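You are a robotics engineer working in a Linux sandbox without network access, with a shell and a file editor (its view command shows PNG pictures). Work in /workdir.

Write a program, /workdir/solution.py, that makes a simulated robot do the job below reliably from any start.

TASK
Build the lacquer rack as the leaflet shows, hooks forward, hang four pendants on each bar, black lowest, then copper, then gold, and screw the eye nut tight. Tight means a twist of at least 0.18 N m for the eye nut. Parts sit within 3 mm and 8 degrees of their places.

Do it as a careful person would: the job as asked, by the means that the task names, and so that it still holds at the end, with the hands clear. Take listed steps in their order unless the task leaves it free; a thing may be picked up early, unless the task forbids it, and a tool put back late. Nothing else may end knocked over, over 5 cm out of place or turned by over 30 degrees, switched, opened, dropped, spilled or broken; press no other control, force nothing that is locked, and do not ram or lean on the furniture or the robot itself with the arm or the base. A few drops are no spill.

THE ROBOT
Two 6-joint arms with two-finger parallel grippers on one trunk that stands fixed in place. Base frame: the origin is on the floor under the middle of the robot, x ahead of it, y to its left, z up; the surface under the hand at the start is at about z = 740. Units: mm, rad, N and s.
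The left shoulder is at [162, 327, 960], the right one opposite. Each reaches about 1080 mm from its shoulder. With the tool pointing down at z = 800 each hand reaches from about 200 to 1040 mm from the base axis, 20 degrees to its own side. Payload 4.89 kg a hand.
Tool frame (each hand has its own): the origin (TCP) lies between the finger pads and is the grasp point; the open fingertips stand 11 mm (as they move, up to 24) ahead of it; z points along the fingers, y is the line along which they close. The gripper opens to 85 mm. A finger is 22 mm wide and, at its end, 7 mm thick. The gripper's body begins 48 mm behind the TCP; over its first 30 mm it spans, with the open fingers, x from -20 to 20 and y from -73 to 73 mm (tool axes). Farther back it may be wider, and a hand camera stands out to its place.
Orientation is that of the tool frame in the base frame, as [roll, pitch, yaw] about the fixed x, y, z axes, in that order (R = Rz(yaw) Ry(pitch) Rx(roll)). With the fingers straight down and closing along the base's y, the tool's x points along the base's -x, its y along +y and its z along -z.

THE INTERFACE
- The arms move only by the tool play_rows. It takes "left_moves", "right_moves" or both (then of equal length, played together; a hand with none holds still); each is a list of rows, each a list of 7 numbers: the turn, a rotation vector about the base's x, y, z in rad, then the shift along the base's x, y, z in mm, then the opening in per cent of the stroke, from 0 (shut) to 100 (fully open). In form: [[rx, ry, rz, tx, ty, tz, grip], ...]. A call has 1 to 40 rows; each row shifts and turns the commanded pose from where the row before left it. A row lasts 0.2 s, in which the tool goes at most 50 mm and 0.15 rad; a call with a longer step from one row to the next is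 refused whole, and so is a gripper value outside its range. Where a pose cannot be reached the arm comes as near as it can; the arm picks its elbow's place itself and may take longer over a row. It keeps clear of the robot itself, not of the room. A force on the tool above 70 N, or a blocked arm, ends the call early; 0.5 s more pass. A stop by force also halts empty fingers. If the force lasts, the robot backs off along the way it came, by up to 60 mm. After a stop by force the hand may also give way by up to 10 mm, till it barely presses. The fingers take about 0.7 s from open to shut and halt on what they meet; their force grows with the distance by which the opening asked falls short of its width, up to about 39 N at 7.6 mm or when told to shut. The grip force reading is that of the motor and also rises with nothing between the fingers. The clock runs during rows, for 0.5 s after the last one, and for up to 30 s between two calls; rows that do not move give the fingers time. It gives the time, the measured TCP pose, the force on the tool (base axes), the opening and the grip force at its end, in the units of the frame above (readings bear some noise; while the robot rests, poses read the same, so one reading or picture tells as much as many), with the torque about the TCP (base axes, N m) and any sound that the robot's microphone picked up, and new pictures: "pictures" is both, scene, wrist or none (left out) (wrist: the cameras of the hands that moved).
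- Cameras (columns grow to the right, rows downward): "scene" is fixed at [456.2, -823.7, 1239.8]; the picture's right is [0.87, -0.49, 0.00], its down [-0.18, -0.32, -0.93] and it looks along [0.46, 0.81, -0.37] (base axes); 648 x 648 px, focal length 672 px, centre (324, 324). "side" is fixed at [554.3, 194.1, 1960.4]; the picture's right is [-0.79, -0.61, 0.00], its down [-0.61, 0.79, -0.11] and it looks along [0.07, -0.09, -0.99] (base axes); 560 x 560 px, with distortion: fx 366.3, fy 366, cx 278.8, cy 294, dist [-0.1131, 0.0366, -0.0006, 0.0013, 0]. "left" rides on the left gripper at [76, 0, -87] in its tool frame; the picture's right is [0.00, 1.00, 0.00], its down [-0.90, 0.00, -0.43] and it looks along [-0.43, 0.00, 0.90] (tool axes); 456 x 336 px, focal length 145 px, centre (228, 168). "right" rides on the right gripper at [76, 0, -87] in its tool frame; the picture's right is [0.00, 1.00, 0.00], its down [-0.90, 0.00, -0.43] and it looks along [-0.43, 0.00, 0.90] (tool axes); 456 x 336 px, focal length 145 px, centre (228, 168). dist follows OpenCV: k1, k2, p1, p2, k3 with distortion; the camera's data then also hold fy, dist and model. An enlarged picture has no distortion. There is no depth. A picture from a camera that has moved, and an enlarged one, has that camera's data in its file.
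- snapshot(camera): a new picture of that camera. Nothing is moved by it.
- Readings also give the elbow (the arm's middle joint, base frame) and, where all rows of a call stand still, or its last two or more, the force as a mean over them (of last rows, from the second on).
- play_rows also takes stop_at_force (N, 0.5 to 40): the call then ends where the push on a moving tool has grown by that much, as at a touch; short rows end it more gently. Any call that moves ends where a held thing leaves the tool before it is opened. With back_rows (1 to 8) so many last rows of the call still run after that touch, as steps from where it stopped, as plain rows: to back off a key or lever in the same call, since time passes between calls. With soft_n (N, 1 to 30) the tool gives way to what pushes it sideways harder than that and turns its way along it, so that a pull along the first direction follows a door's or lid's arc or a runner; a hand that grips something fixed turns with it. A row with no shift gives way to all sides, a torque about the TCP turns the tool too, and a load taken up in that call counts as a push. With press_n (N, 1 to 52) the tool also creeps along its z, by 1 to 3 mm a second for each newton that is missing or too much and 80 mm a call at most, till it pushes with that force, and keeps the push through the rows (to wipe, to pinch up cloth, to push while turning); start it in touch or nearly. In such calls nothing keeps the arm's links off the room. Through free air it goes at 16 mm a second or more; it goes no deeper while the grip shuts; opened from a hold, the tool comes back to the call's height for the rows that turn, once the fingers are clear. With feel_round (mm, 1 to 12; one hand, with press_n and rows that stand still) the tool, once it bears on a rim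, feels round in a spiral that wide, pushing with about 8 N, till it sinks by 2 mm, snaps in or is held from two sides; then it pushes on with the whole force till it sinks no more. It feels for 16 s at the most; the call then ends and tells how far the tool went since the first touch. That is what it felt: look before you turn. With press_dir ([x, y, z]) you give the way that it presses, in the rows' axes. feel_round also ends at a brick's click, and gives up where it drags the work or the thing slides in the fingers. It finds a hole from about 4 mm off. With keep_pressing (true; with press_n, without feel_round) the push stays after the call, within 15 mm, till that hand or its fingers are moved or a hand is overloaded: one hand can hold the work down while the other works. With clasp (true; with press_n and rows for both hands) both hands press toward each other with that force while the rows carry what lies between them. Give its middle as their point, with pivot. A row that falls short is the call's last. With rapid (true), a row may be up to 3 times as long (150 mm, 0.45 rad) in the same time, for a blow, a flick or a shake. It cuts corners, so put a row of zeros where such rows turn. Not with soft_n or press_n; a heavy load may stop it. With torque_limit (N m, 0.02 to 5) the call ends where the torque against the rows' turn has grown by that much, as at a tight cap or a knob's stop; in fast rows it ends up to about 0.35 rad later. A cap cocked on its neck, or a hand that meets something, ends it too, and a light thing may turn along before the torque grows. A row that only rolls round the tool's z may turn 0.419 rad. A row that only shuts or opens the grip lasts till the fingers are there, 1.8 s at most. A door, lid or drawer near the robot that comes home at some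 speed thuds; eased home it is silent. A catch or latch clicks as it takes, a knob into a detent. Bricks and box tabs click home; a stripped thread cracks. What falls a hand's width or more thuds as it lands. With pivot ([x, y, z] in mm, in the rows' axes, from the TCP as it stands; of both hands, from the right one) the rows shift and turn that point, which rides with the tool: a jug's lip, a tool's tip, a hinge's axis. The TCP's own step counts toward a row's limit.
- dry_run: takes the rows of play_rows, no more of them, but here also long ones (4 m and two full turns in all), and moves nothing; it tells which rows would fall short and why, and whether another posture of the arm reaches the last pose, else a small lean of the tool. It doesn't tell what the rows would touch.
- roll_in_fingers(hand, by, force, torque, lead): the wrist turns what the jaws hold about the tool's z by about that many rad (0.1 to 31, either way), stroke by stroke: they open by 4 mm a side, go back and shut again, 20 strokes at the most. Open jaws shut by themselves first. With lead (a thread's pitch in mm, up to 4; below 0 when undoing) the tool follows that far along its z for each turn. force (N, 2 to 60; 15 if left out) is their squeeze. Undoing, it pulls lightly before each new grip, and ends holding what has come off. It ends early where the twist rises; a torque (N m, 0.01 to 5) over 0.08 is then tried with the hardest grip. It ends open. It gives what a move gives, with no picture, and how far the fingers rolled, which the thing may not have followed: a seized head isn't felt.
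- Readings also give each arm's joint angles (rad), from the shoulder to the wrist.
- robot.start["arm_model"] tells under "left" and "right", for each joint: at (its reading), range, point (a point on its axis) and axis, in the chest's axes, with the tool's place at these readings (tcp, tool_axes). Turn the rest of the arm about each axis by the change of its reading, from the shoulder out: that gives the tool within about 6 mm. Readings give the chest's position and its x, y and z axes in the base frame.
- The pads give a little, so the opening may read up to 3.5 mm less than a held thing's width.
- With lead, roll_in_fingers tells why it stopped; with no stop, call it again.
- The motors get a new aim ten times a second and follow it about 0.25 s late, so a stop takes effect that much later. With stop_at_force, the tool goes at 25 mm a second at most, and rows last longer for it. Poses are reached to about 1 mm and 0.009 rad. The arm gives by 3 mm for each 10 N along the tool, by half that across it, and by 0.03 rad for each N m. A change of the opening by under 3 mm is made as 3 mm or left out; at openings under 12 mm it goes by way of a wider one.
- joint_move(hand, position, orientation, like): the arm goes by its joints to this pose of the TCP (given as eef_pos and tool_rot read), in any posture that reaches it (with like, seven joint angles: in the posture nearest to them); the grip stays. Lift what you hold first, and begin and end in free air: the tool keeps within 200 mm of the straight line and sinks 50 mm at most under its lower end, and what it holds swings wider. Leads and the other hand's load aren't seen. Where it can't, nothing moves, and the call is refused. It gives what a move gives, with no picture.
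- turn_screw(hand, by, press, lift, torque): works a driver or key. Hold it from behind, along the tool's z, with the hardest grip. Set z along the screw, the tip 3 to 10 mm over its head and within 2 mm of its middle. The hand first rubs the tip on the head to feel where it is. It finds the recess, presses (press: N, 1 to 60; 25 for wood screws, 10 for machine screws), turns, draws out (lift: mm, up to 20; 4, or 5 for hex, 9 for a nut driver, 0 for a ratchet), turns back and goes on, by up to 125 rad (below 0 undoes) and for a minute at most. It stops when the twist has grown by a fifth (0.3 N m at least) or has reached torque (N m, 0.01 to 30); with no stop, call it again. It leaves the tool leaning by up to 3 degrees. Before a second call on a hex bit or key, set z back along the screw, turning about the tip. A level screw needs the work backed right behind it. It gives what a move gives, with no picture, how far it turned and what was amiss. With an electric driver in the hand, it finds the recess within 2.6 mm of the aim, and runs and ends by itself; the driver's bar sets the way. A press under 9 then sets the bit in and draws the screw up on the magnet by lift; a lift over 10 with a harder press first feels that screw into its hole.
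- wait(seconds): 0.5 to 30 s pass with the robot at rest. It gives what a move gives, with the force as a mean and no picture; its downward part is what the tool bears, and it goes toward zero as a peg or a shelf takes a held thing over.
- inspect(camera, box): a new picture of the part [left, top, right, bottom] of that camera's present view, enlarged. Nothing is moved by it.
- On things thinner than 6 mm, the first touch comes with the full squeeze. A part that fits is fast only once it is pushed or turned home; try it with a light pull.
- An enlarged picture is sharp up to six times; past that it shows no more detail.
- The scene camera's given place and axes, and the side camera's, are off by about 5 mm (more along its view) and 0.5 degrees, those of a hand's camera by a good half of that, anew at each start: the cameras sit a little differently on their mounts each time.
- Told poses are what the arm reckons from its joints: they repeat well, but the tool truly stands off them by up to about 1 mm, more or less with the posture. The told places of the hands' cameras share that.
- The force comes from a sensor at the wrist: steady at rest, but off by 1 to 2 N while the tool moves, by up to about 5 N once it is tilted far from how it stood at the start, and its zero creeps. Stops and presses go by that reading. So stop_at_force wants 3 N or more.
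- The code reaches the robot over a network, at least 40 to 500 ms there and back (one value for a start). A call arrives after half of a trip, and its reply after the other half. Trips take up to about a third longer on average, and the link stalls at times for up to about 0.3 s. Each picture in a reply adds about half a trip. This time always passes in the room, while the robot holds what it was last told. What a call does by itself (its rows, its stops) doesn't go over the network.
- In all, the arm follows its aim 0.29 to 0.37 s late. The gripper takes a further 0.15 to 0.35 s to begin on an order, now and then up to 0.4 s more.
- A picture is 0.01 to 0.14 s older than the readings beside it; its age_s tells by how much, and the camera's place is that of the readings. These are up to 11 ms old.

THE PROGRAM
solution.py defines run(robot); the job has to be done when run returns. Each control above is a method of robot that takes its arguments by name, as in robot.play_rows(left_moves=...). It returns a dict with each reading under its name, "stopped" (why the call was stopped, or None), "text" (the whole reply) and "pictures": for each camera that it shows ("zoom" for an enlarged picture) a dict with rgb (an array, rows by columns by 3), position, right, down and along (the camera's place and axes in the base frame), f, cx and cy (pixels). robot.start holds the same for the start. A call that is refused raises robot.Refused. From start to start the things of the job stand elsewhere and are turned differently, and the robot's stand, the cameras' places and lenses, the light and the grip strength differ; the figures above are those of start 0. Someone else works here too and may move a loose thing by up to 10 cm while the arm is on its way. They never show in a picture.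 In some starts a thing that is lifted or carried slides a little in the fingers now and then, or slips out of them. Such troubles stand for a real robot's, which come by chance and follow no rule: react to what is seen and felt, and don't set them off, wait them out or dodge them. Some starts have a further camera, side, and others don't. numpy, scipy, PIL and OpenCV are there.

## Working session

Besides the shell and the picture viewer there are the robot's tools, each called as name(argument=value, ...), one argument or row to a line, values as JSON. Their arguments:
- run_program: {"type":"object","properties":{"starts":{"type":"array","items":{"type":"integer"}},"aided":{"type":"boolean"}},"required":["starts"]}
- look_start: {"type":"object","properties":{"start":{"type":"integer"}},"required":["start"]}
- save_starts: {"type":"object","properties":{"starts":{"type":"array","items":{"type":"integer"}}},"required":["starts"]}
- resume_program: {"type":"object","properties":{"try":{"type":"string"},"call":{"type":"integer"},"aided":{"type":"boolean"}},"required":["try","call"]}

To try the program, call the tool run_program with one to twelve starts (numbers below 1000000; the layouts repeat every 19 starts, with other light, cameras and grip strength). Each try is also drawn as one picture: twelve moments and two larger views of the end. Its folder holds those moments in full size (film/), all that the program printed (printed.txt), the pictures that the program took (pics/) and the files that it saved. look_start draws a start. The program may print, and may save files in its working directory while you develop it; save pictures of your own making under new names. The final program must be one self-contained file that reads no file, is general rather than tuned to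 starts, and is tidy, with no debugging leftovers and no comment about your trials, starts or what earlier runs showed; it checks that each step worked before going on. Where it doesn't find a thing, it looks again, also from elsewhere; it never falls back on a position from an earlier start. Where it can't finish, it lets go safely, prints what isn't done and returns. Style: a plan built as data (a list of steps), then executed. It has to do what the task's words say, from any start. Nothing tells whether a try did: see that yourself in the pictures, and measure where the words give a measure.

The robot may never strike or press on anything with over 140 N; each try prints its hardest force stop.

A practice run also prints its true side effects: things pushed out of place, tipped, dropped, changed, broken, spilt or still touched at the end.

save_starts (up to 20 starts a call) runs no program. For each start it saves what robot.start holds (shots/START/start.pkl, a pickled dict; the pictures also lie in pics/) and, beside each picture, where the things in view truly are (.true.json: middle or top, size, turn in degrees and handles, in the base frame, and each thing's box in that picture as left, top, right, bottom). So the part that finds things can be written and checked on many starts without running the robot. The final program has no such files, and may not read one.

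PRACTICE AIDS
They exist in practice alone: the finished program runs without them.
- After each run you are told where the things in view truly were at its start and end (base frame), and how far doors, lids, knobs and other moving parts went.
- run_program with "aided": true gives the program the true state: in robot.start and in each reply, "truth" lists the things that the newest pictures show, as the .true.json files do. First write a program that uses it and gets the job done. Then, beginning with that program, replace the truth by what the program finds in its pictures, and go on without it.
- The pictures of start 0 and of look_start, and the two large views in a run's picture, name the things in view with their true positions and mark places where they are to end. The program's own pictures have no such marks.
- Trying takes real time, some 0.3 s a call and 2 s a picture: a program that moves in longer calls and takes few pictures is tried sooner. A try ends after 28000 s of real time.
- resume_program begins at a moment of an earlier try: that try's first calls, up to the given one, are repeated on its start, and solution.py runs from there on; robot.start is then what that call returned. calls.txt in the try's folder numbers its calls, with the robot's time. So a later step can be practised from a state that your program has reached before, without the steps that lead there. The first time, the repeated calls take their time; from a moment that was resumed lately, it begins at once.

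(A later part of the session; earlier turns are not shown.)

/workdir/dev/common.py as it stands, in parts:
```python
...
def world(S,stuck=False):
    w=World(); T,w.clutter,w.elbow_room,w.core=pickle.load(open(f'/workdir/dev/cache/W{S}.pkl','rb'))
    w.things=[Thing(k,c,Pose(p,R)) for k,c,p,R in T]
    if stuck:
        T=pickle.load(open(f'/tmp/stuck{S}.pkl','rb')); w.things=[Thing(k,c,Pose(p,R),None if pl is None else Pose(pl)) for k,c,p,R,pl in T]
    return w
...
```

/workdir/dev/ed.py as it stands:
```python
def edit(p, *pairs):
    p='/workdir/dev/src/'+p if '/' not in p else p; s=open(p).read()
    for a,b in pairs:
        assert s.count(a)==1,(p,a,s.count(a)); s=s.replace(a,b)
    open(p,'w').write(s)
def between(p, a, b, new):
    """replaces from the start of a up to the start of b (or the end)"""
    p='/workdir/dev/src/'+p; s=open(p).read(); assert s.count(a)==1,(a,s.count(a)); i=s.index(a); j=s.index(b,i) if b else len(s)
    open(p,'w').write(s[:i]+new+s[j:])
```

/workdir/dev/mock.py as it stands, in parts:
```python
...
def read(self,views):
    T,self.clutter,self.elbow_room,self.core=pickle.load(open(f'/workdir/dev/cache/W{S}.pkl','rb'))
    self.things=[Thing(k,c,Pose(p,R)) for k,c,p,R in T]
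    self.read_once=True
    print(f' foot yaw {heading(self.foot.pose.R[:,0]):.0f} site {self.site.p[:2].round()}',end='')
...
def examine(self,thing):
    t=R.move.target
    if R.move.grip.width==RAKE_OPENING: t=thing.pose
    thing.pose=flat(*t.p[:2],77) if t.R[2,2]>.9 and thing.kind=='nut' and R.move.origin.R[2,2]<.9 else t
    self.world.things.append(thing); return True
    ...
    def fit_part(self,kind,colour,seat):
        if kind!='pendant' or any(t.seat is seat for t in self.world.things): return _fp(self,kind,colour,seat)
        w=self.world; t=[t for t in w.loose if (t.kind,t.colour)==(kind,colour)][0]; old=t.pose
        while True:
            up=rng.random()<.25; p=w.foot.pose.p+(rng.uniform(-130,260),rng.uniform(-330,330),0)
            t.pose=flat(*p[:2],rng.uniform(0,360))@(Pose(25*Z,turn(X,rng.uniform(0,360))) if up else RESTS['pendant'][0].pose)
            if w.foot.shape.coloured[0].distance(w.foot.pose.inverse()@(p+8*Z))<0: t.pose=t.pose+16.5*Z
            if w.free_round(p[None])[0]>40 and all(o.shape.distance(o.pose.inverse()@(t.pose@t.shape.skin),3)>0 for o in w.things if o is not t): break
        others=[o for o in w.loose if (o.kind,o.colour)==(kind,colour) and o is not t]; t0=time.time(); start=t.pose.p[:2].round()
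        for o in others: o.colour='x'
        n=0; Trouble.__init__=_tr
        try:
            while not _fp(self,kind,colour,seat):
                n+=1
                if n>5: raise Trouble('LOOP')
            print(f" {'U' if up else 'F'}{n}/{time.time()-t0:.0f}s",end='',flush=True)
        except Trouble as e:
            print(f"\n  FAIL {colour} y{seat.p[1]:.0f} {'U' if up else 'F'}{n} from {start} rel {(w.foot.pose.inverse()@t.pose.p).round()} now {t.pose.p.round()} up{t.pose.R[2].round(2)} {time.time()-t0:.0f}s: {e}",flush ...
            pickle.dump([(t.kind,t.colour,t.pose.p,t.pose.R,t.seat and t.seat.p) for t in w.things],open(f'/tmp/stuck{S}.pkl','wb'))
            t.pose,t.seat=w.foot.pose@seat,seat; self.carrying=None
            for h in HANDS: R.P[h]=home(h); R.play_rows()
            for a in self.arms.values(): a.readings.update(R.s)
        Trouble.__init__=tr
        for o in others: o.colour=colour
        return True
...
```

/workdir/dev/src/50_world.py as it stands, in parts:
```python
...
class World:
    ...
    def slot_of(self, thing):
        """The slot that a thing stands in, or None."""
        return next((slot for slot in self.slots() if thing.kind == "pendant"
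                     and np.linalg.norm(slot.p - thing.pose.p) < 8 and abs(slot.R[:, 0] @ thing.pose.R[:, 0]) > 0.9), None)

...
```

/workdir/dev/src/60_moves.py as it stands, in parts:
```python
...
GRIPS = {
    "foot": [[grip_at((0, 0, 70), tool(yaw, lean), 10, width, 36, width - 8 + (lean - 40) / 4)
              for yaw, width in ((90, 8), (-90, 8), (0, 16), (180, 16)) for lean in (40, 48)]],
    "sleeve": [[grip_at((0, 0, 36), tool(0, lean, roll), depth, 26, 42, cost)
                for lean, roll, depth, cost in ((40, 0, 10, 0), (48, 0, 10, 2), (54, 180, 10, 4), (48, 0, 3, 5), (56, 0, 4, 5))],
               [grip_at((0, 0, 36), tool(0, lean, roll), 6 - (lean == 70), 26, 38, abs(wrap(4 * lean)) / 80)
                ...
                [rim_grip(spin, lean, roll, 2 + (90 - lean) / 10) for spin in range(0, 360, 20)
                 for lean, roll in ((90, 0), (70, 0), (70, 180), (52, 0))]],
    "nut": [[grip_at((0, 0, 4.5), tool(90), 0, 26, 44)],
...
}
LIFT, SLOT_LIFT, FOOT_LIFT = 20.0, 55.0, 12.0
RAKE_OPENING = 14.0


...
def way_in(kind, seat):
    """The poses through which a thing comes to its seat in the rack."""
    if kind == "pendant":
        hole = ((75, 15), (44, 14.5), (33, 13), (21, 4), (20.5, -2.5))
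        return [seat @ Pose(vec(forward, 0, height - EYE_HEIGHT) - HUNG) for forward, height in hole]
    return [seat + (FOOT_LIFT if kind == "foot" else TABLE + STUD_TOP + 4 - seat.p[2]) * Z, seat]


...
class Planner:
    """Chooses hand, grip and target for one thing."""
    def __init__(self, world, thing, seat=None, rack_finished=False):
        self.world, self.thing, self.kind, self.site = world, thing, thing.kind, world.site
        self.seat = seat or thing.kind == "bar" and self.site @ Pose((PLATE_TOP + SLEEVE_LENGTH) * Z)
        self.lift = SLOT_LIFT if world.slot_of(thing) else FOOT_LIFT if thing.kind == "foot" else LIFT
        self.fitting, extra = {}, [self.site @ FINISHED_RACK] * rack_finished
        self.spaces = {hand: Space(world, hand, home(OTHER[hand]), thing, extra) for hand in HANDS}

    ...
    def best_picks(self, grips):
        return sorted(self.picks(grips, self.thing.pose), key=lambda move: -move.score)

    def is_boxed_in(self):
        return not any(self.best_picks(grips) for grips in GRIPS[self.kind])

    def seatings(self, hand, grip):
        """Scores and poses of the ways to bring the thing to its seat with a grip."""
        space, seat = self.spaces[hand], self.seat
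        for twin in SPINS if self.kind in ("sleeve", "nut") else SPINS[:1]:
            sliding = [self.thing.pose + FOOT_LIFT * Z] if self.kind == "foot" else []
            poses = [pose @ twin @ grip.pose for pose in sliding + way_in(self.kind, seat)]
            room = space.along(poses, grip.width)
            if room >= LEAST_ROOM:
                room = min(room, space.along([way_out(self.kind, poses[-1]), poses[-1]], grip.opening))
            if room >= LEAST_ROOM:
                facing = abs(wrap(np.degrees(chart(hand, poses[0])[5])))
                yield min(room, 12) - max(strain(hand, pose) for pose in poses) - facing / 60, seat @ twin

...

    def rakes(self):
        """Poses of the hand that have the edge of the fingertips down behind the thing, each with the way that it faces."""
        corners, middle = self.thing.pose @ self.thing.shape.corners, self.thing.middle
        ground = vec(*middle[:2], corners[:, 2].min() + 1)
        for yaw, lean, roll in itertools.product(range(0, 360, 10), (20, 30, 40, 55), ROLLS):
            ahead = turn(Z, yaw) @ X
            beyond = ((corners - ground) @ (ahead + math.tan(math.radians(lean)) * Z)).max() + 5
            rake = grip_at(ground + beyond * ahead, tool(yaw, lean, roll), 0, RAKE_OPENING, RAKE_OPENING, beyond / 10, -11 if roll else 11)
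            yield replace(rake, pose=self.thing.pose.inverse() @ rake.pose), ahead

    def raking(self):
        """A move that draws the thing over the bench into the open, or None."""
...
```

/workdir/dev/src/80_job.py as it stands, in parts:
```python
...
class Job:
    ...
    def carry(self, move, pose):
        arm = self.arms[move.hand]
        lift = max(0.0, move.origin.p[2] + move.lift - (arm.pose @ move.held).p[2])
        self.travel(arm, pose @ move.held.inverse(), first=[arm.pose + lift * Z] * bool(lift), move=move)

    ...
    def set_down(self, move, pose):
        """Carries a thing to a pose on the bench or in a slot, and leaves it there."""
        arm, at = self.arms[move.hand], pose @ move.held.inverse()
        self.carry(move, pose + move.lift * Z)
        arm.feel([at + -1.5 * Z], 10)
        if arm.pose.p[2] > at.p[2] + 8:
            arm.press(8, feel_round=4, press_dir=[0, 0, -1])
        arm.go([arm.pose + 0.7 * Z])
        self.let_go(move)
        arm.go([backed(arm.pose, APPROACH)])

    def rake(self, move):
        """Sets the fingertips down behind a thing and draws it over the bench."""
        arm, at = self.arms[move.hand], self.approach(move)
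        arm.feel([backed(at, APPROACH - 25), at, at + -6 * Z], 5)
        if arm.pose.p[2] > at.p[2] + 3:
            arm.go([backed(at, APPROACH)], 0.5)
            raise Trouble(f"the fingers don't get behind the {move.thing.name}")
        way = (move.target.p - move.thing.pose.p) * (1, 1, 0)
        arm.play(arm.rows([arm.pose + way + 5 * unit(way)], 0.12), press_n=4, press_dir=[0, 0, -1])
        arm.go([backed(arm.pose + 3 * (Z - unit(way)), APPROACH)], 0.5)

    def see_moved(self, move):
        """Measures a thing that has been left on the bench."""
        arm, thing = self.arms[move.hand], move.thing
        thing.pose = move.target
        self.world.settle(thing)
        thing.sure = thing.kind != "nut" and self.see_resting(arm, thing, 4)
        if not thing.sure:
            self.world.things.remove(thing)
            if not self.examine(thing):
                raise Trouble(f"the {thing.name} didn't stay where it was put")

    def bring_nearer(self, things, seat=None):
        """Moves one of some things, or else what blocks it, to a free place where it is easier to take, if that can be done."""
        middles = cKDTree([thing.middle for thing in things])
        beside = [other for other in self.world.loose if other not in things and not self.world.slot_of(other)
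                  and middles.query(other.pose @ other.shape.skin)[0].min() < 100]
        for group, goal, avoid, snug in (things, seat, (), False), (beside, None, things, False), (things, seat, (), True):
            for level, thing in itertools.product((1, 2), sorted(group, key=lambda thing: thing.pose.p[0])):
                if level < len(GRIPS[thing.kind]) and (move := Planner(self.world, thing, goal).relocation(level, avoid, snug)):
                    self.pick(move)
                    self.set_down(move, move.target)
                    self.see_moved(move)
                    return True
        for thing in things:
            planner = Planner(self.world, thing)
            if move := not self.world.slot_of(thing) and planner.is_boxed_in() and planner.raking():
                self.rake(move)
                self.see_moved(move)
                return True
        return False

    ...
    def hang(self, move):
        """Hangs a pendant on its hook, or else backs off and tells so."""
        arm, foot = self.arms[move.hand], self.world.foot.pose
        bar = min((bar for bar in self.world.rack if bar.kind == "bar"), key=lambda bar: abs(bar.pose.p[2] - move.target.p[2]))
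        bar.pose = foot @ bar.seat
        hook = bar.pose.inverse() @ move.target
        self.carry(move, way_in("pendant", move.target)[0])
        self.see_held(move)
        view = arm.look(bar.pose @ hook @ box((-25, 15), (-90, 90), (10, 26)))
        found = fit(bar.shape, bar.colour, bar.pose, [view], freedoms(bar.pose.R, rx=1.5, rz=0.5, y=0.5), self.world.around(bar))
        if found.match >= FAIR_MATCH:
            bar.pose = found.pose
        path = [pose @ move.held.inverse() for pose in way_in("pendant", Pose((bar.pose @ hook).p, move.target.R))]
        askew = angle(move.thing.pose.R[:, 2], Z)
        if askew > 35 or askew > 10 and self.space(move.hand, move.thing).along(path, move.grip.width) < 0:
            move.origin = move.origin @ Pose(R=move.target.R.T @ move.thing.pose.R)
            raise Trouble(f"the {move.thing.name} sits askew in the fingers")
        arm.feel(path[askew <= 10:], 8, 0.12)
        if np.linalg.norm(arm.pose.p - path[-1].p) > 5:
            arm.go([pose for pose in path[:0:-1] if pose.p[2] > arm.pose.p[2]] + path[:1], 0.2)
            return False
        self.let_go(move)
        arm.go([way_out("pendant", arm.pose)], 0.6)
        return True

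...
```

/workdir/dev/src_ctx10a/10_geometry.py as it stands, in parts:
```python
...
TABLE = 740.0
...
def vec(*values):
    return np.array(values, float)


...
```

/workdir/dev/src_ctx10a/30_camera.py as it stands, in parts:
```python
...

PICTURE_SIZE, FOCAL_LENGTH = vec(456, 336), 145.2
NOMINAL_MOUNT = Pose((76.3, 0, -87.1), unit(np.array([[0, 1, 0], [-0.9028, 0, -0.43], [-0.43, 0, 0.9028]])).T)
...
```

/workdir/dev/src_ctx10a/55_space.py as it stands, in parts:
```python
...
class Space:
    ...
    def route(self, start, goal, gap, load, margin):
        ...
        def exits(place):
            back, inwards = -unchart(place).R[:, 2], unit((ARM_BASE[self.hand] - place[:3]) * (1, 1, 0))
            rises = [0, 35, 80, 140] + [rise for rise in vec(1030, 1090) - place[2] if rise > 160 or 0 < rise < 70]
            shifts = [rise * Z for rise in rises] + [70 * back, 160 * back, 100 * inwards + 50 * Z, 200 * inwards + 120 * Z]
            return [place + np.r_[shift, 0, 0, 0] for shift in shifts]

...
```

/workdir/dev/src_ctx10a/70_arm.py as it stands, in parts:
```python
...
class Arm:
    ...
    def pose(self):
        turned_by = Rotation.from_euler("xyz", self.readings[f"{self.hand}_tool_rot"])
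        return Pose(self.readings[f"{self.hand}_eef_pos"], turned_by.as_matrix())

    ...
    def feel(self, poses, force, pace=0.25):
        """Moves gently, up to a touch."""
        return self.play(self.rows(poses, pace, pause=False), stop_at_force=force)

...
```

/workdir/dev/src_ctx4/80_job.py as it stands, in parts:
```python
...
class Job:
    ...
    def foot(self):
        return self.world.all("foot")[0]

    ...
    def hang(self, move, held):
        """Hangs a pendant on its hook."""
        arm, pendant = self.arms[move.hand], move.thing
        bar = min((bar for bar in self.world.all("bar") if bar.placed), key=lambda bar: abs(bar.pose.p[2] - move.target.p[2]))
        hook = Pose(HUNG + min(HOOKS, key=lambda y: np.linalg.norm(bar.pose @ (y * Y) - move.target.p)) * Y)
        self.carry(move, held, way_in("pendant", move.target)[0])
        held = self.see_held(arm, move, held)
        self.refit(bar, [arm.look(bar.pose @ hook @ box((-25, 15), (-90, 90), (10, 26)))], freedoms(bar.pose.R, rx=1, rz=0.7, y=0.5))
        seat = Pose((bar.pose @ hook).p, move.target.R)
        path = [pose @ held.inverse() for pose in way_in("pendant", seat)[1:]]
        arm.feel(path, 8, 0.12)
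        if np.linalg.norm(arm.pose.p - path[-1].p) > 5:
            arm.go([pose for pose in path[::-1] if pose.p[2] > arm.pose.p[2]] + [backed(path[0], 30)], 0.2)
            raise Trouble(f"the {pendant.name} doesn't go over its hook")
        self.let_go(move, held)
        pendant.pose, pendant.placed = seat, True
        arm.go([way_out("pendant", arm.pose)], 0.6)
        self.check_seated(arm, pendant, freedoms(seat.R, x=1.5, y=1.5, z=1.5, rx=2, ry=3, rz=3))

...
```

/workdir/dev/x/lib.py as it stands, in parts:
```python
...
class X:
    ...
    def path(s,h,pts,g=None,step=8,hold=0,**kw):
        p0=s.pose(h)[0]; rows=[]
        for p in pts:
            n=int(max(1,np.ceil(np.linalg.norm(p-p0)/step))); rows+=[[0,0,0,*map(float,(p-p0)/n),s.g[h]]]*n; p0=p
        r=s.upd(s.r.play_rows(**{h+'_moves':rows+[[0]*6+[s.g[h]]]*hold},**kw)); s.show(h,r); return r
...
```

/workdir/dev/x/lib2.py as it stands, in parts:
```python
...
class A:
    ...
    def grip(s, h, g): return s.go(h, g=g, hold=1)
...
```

```bash
cd /workdir; cat dev/x/fault.py; cat dev/ed.py; cat dev/tf.sh; for s in 49 68 87; do grep -A6 "PICK nut" runs/026_start$s/trace.txt | grep -E "PICK|gap|TROUBLE" | cut -c1-170; done
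```

```text
# ---- dev harness: opens the fingers in the middle of chosen carries. _FAULTS = {key: [(kind, nth, share)...]}
_carry, _go, _counts, _seen_moves = Job.carry, Arm.go, collections.Counter(), []
def _new_carry(self, move, pose):
    if move not in _seen_moves:
        _seen_moves.append(move); _counts[move.thing.kind] += 1
        key = int(round(sum(self.arms['left'].robot.start['left_eef_pos'][:2]) * 10))
        for kind, nth, share in _FAULTS.get(key, ()):
            if (kind, nth) == (move.thing.kind, _counts[kind]): _S['drop'] = share, move.grip.opening
    return _carry(self, move, pose)
def _new_go(self, poses, pace=1.0):
    if drop := _S.pop('drop', None):
        rows = self.rows(poses, pace); k = min(int(len(rows) * drop[0]), len(rows) - 1); self.opening = drop[1]
        rows = rows[:k] + [r[:6] + self.row()[6:] for r in (rows[k:] + [self.row()] * 4)[:4]]
        self.play(rows); _S['troubles'] -= 1
        raise Trouble('INJECTED drop')
    return _go(self, poses, pace)
Job.carry, Arm.go = _new_carry, _new_go
_fit_part = Job.fit_part
def _new_fit_part(self, kind, colour, seat):
    key = int(round(sum(self.arms['left'].robot.start['left_eef_pos'][:2]) * 10))
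    for k, a, b in _FAULTS.get(key, ()):
        if k == 'colour' and colour in (a, b) and kind == 'pendant': return _fit_part(self, kind, a if colour == b else b, seat)
    return _fit_part(self, kind, colour, seat)
Job.fit_part = _new_fit_part
def edit(p, *pairs):
    p='/workdir/dev/src/'+p if '/' not in p else p; s=open(p).read()
    for a,b in pairs:
        assert s.count(a)==1,(p,a,s.count(a)); s=s.replace(a,b)
    open(p,'w').write(s)
def between(p, a, b, new):
    """replaces from the start of a up to the start of b (or the end)"""
    p='/workdir/dev/src/'+p; s=open(p).read(); assert s.count(a)==1,(a,s.count(a)); i=s.index(a); j=s.index(b,i) if b else len(s)
    open(p,'w').write(s[:i]+new+s[j:])
# dev/tf.sh RUN: the trace, filtered
grep -Ev "play l [0-9]+ \{\} .* gap 85|fit see_seated|fit measure_rack|follow_foot|search_fallen" runs/$1/trace.txt | sed -e 's/stopped in row \([0-9]*\) ([a-z]* hand): /ROW\1 /; s/; the commanded.*//; s/the force on the tool changed by as much as was asked.*/touch/; s/    play/ p/'
[63 131s] PICK nut (1006,-301,757) right wNone lean33>5 s5 -> (950,-90,757) up (-0.95,0.00,-0.32)
[66 140s]    play r 9 {'stop_': 10} (1014.5,-288.0,762.5) F (0.9,-0.1,3.3) gap 59.9 
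[67 141s]    play r 1 {} (1014.1,-287.5,766.6) F (-0.4,0.7,8.7) gap 25.5 
[69 148s]    play r 2 {'stop_': 10} (942.0,-77.7,766.5) F (0.7,0.3,3.3) gap 25.5 
[71 151s]    play r 1 {} (941.8,-77.8,766.5) F (0.3,0.3,0.8) gap 59.6 
[78 163s] PICK nut (942,-93,757) right wNone lean25>56 s10 -> (710,-120,757) up (-0.95,0.00,-0.32)
[81 189s]    play r 8 {'stop_': 10} (938.4,-95.6,774.0) F (0.6,1.1,0.7) gap 38.1 
[82 190s]    play r 1 {} (938.2,-95.6,774.3) F (0.6,1.6,1.1) gap 24.1 
[84 195s]    play r 2 {'stop_': 10} (707.0,-122.3,773.9) F (1.3,1.3,3.9) gap 24.1 
[86 198s]    play r 1 {} (707.0,-122.3,773.0) F (0.5,0.7,1.0) gap 38.4 
[93 216s] PICK nut (713,-119,757) left w26 lean43>-121 s9 -> (740,-120,745) up (-0.22,0.00,0.97)
[97 246s]    play l 8 {'stop_': 10} (724.3,-101.6,770.4) F (1.8,0.2,1.6) gap 46.5 
[98 248s]    play l 1 {} (724.1,-101.6,770.7) F (1.0,0.1,2.9) gap 25.2 
[100 258s]    play l 2 {'stop_': 10} (731.6,-106.0,763.6) F (1.1,0.3,6.6) gap 25.2 
[102 261s]    play l 1 {} (731.3,-106.0,762.6) F (1.2,-0.3,2.0) gap 45.9 
[97 213s] PICK nut (1006,-300,757) right wNone lean33>6 s4 -> (950,-90,757) up (-0.95,0.00,-0.32)
[100 221s]    play r 9 {'stop_': 10} (1014.1,-286.9,762.0) F (1.5,0.9,-0.5) gap 60.0 
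[101 223s]    play r 1 {} (1014.6,-286.6,766.3) F (-0.4,2.1,4.6) gap 24.8 
[103 230s]    play r 2 {'stop_': 10} (942.1,-77.3,766.5) F (0.7,0.3,1.7) gap 24.8 
[105 232s]    play r 1 {} (942.1,-77.4,766.5) F (0.7,-0.4,-0.1) gap 60.5 
[112 245s] PICK nut (943,-94,757) right wNone lean25>56 s10 -> (800,0,757) up (-0.95,0.00,-0.32)
[115 272s]    play r 8 {'stop_': 10} (939.4,-96.7,774.6) F (0.7,-0.1,-0.2) gap 38.0 
[116 273s]    play r 1 {} (939.4,-96.8,774.8) F (0.1,-0.5,0.1) gap 24.0 
[118 277s]    play r 2 {'stop_': 10} (797.1,-3.1,774.5) F (0.7,0.1,-0.1) gap 24.0 
[120 280s]    play r 1 {} (797.0,-3.1,774.5) F (0.4,0.0,-0.3) gap 38.5 
[128 302s] PICK nut (801,0,757) left w26 lean52>-122 s8 -> (800,60,745) up (-0.20,0.00,0.98)
[131 327s]    play l 8 {'stop_': 10} (812.1,17.4,766.3) F (5.0,2.9,-3.5) gap 46.5 
[132 329s]    play l 1 {} (812.1,17.4,766.5) F (4.2,2.5,-2.8) gap 25.2 
[134 335s]    play l 2 {'stop_': 10} (787.4,59.9,764.5) F (-2.6,1.8,4.8) gap 25.2 
[136 338s]    play l 1 {} (787.4,60.0,764.5) F (-1.8,1.5,0.8) gap 46.5 
[61 126s] PICK nut (1006,-301,757) right wNone lean25>4 s5 -> (710,-120,757) up (-0.95,0.00,-0.32)
[64 133s]    play r 9 {'stop_': 10} (1015.2,-287.4,761.6) F (0.2,-0.3,0.2) gap 60.0 
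[65 135s]    play r 1 {} (1015.1,-287.4,766.2) F (-1.0,-0.4,7.0) gap 24.8 
[67 141s]    play r 2 {'stop_': 10} (711.5,-103.9,766.4) F (1.1,0.4,3.4) gap 24.8 
[69 144s]    play r 1 {} (711.7,-103.9,765.7) F (-0.2,-0.7,-0.1) gap 60.4 
[76 161s] PICK nut (703,-119,757) right wNone lean0>130 s12 -> (710,-120,757) up (-0.95,-0.00,-0.32)
[79 186s]    play r 8 {'stop_': 10} (707.4,-115.4,769.8) F (0.0,-0.1,0.4) gap 38.0 
[80 187s]    play r 1 {} (707.3,-115.3,769.8) F (-0.1,-0.2,0.2) gap 25.2 
[82 191s]    play r 2 {'stop_': 10} (711.4,-115.0,770.1) F (-1.2,-0.1,4.1) gap 25.2 
[84 194s]    play r 1 {} (711.2,-115.1,768.9) F (0.1,0.6,0.2) gap 38.4 
[91 212s] PICK nut (709,-121,757) right w26 lean43>-110 s10 -> (740,-120,745) up (-0.22,0.00,0.97)
[94 240s]    play r 8 {'stop_': 10} (716.0,-102.4,768.8) F (0.6,2.2,1.7) gap 46.0 
[95 242s]    play r 1 {} (716.0,-102.4,768.9) F (0.7,2.4,1.8) gap 25.2 
[97 251s]    play r 2 {'stop_': 10} (739.5,-105.6,763.3) F (-0.3,1.3,6.7) gap 25.2 
[99 254s]    play r 1 {} (739.6,-105.6,762.1) F (1.3,2.3,2.0) gap 46.4 
```

```bash
cd /workdir; export OMP_NUM_THREADS=1 OPENBLAS_NUM_THREADS=1; rm -rf dev/src_ctx11a; cp -r dev/src dev/src_ctx11a; cat > /tmp/e1.py <<'E'
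exec(open('/workdir/dev/ed.py').read())
between('60_moves.py','\n    def rakes(self):',None,'')
edit('60_moves.py',
 ('''LIFT, SLOT_LIFT, FOOT_LIFT = 20.0, 55.0, 12.0
RAKE_OPENING = 14.0
''','''SLOT_LIFT, LOW_LIFT = 55.0, 12.0
LIFTS = {"foot": LOW_LIFT, "sleeve": 20.0, "bar": 20.0, "pendant": LOW_LIFT, "nut": 20.0}
'''),
 ('for lean, roll in ((90, 0), (70, 0), (70, 180), (52, 0))]],','for lean, roll in ((90, 0), (70, 0), (70, 180), (52, 0), (40, 180), (32, 180))]],'),
 ('(FOOT_LIFT if kind == "foot" else TABLE','(LOW_LIFT if kind == "foot" else TABLE'),
 ('SLOT_LIFT if world.slot_of(thing) else FOOT_LIFT if thing.kind == "foot" else LIFT','SLOT_LIFT if world.slot_of(thing) else LIFTS[thing.kind]'),
 ('self.thing.pose + FOOT_LIFT * Z]','self.thing.pose + LOW_LIFT * Z]'),
 ('''    def is_boxed_in(self):
        return not any(self.best_picks(grips) for grips in GRIPS[self.kind])

''',''))
between('80_job.py','    def rake(self, move):','    def see_moved','')
edit('80_job.py',
 ('''        for thing in things:
            planner = Planner(self.world, thing)
            if move := not self.world.slot_of(thing) and planner.is_boxed_in() and planner.raking():
                self.rake(move)
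                self.see_moved(move)
                return True
''',''),
 ('self.carry(move, pose + move.lift * Z)','self.carry(move, pose + max(move.lift, 20) * Z)'))
edit('/workdir/dev/mock.py',("    if R.move.grip.width==RAKE_OPENING: t=thing.pose\n",""))
s=open('/workdir/dev/mock.py').read().split('\n'); s=[l for l in s if 'RAKE_OPENING' not in l]; s='\n'.join(s)
s=s.replace("p=w.foot.pose.p+(rng.uniform(-130,260),rng.uniform(-330,330),0)","p=w.foot.pose@vec(rng.uniform(-60,110),rng.uniform(-160,160),0) if '-n' in sys.argv else w.foot.pose.p+(rng.uniform(-130,260),rng.uniform(-330,330),0)")
open('/workdir/dev/mock.py','w').write(s)
E
python3 /tmp/e1.py; grep -n "LIFT" dev/src/*.py | cut -c1-140; tail -5 dev/src/60_moves.py; time SEED=5 python3 dev/mock.py 3 6 13 16 -d -n 2>&1 | cut -c1-200
```

```text
dev/src/60_moves.py:82:SLOT_LIFT, LOW_LIFT = 55.0, 12.0
dev/src/60_moves.py:83:LIFTS = {"foot": LOW_LIFT, "sleeve": 20.0, "bar": 20.0, "pendant": LOW_LIFT, "nut": 20.0}
dev/src/60_moves.py:105:    return [seat + (LOW_LIFT if kind == "foot" else TABLE + STUD_TOP + 4 - seat.p[2]) * Z, seat]
dev/src/60_moves.py:140:        self.lift = SLOT_LIFT if world.slot_of(thing) else LIFTS[thing.kind]
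dev/src/60_moves.py:174:            sliding = [self.thing.pose + LOW_LIFT * Z] if self.kind == "foot" else []
                        continue
                    settled = self.resting(Pose(target.p, target.R @ lie.T @ rest))
                    if self.pick_room(move.hand, move.grip, target) >= 7 and self.handy(settled, level - 1):
                        return replace(move, target=target)
        return None
3: foot yaw -16 site [ 511. -120.] F1/1s F1/2s F0/0s F0/0s F0/1s U1/2s U1/1s F0/0s U1/2s F1/1s U1/1s F0/0sThe rack is built.
   [267 calls, sim 1133 s, cpu 33 s]
6: foot yaw -24 site [533.  80.] F0/1s F0/1s F1/1s F0/0s U0/1s U0/1s
  FAIL copper y-112 F0 from [570. 122.] rel [17. 53. 18.] now [570. 122. 758.] up[1. 0. 0.] 1s: no grip on the copper pendant is free
 F0/0s
  FAIL gold y-38 F0 from [581. 126.] rel [25. 61. 18.] now [581. 126. 758.] up[1. 0. 0.] 1s: no grip on the gold pendant is free
 U2/3s
  FAIL gold y-112 F0 from [566. 128.] rel [11. 58. 18.] now [566. 128. 758.] up[1. 0. 0.] 1s: no grip on the gold pendant is free
 F2/2sThe rack is built.
   [234 calls, sim 1011 s, cpu 27 s]
13: foot yaw -178 site [ 570. -120.] F1/1s (tight route) (felt route)
  NOROUTE right 50 [(array([525., -58., 785.]), array([-22., -54., -22.]), np.float64(3.9), 'body=13.1 hand=7.7'), (array([539., 117., 785.]), array([ 15.,  42., 160.]), 15.0, '')]

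  FAIL black y38 F0 from [537. -63.] rel [ 31. -59.  18.] now [537. -63. 758.] up[1. 0. 0.] 1s: there is no free way for the right hand
 U1/1s
  FAIL black y112 U0 from [ 536. -119.] rel [35. -3. 42.] now [ 536. -119.  782.] up[ 0.   -0.99 -0.13] 1s: no grip on the black pendant is free
 F1/2s U1/2s U1/2s U0/0s U0/1s F1/2s (tight route) F1/1s
  FAIL gold y112 F0 from [547. -85.] rel [ 22. -36.  18.] now [547. -85. 758.] up[1. 0. 0.] 1s: no grip on the gold pendant is free
The rack is built.
   [262 calls, sim 1066 s, cpu 35 s]
16: foot yaw 175 site [500. -20.] U2/3s F2/3s U2/2s U2/3s
  FAIL copper y-38 F0 from [491.  17.] rel [ 12. -36.  18.] now [491.  17. 758.] up[1. 0. 0.] 1s: no grip on the copper pendant is free
 U0/0s F2/3s U2/3s U0/1s U0/1s F1/1s U2/2sThe rack is built.
   [328 calls, sim 1293 s, cpu 44 s]
real	2m20.015s
user	2m19.181s
sys	0m0.607s
```

```bash
cd /workdir; export OMP_NUM_THREADS=1 OPENBLAS_NUM_THREADS=1; cat > /tmp/e1.py <<'E'
exec(open('/workdir/dev/ed.py').read())
edit('55_space.py',
 ('''            shifts = [rise * Z for rise in rises] + [70 * back, 160 * back, 100 * inwards + 50 * Z, 200 * inwards + 120 * Z]
''','''            shifts = [rise * Z for rise in rises] + [70 * back, 160 * back, 90 * back * (1, 1, 0.2)]
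            shifts += [100 * inwards + 50 * Z, 200 * inwards + 120 * Z]
'''))
edit('80_job.py',('arm.feel(path[askew <= 10:], 8, 0.12)','arm.feel(path, 8, 0.12)'))
E
python3 /tmp/e1.py; awk 'length>130{print FILENAME": "FNR": "length}' dev/src/*.py | sed 's/dev.src.//' | tr '\n' ';'; echo; awk 'length>120' dev/src/*.py | wc -l; SEED=5 python3 dev/mock.py 13 -d -n 2>&1 | cut -c1-200; which pyflakes flake8 vulture; python3 - <<'E'
import ast,glob,collections,re
src=''.join(open(f).read() for f in sorted(glob.glob('/workdir/dev/src/*.py')))
T=ast.parse(src); names=collections.Counter(re.findall(r'[A-Za-z_]\w*',src))
defs=set()
for n in ast.walk(T):
    if isinstance(n,(ast.FunctionDef,ast.ClassDef)): defs.add(n.name)
    if isinstance(n,ast.Name) and isinstance(n.ctx,ast.Store): defs.add(n.id)
    if isinstance(n,ast.Attribute) and isinstance(n.ctx,ast.Store): defs.add(n.attr)
    if isinstance(n,ast.alias): defs.add(n.asname or n.name)
    if isinstance(n,ast.arg): defs.add(n.arg)
print([d for d in defs if names[d]<2])
E
```

```text
30_camera.py: 117: 138;50_world.py: 183: 141;50_world.py: 188: 133;50_world.py: 193: 131;50_world.py: 219: 140;50_world.py: 237: 138;50_world.py: 260: 134;60_moves.py: 66: 131;80_job.py: 175: 131;80_job.py: 208: 138;
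58
13: foot yaw -178 site [ 570. -120.] F1/2s F1/1s F1/2s F0/0s (tight route) F1/1s U1/1s
  FAIL copper y-112 U0 from [ 579. -218.] rel [-5. 98. 25.] now [ 579. -218.  765.] up[0.   0.81 0.59] 0s: no grip on the copper pendant is free
 F1/2s U1/1s F1/2s U1/1s F0/0sThe rack is built.
   [286 calls, sim 1186 s, cpu 37 s]
['__matmul__', 'FOCAL_LENGTH', '__add__']which: no pyflakes in (/usr/local/sbin:/usr/local/bin:/usr/sbin:/usr/bin:/sbin:/bin)
which: no flake8 in (/usr/local/sbin:/usr/local/bin:/usr/sbin:/usr/bin:/sbin:/bin)
which: no vulture in (/usr/local/sbin:/usr/local/bin:/usr/sbin:/usr/bin:/sbin:/bin)
```

```bash
cd /workdir; python3 - <<'E'
exec(open('/workdir/dev/ed.py').read())
edit('30_camera.py',('PICTURE_SIZE, FOCAL_LENGTH = vec(456, 336), 145.2','PICTURE_SIZE = vec(456, 336)'))
E
grep -l FOCAL_LENGTH dev/*.py dev/x/*.py; bash dev/build.sh
```

```text
2238 solution.py
```

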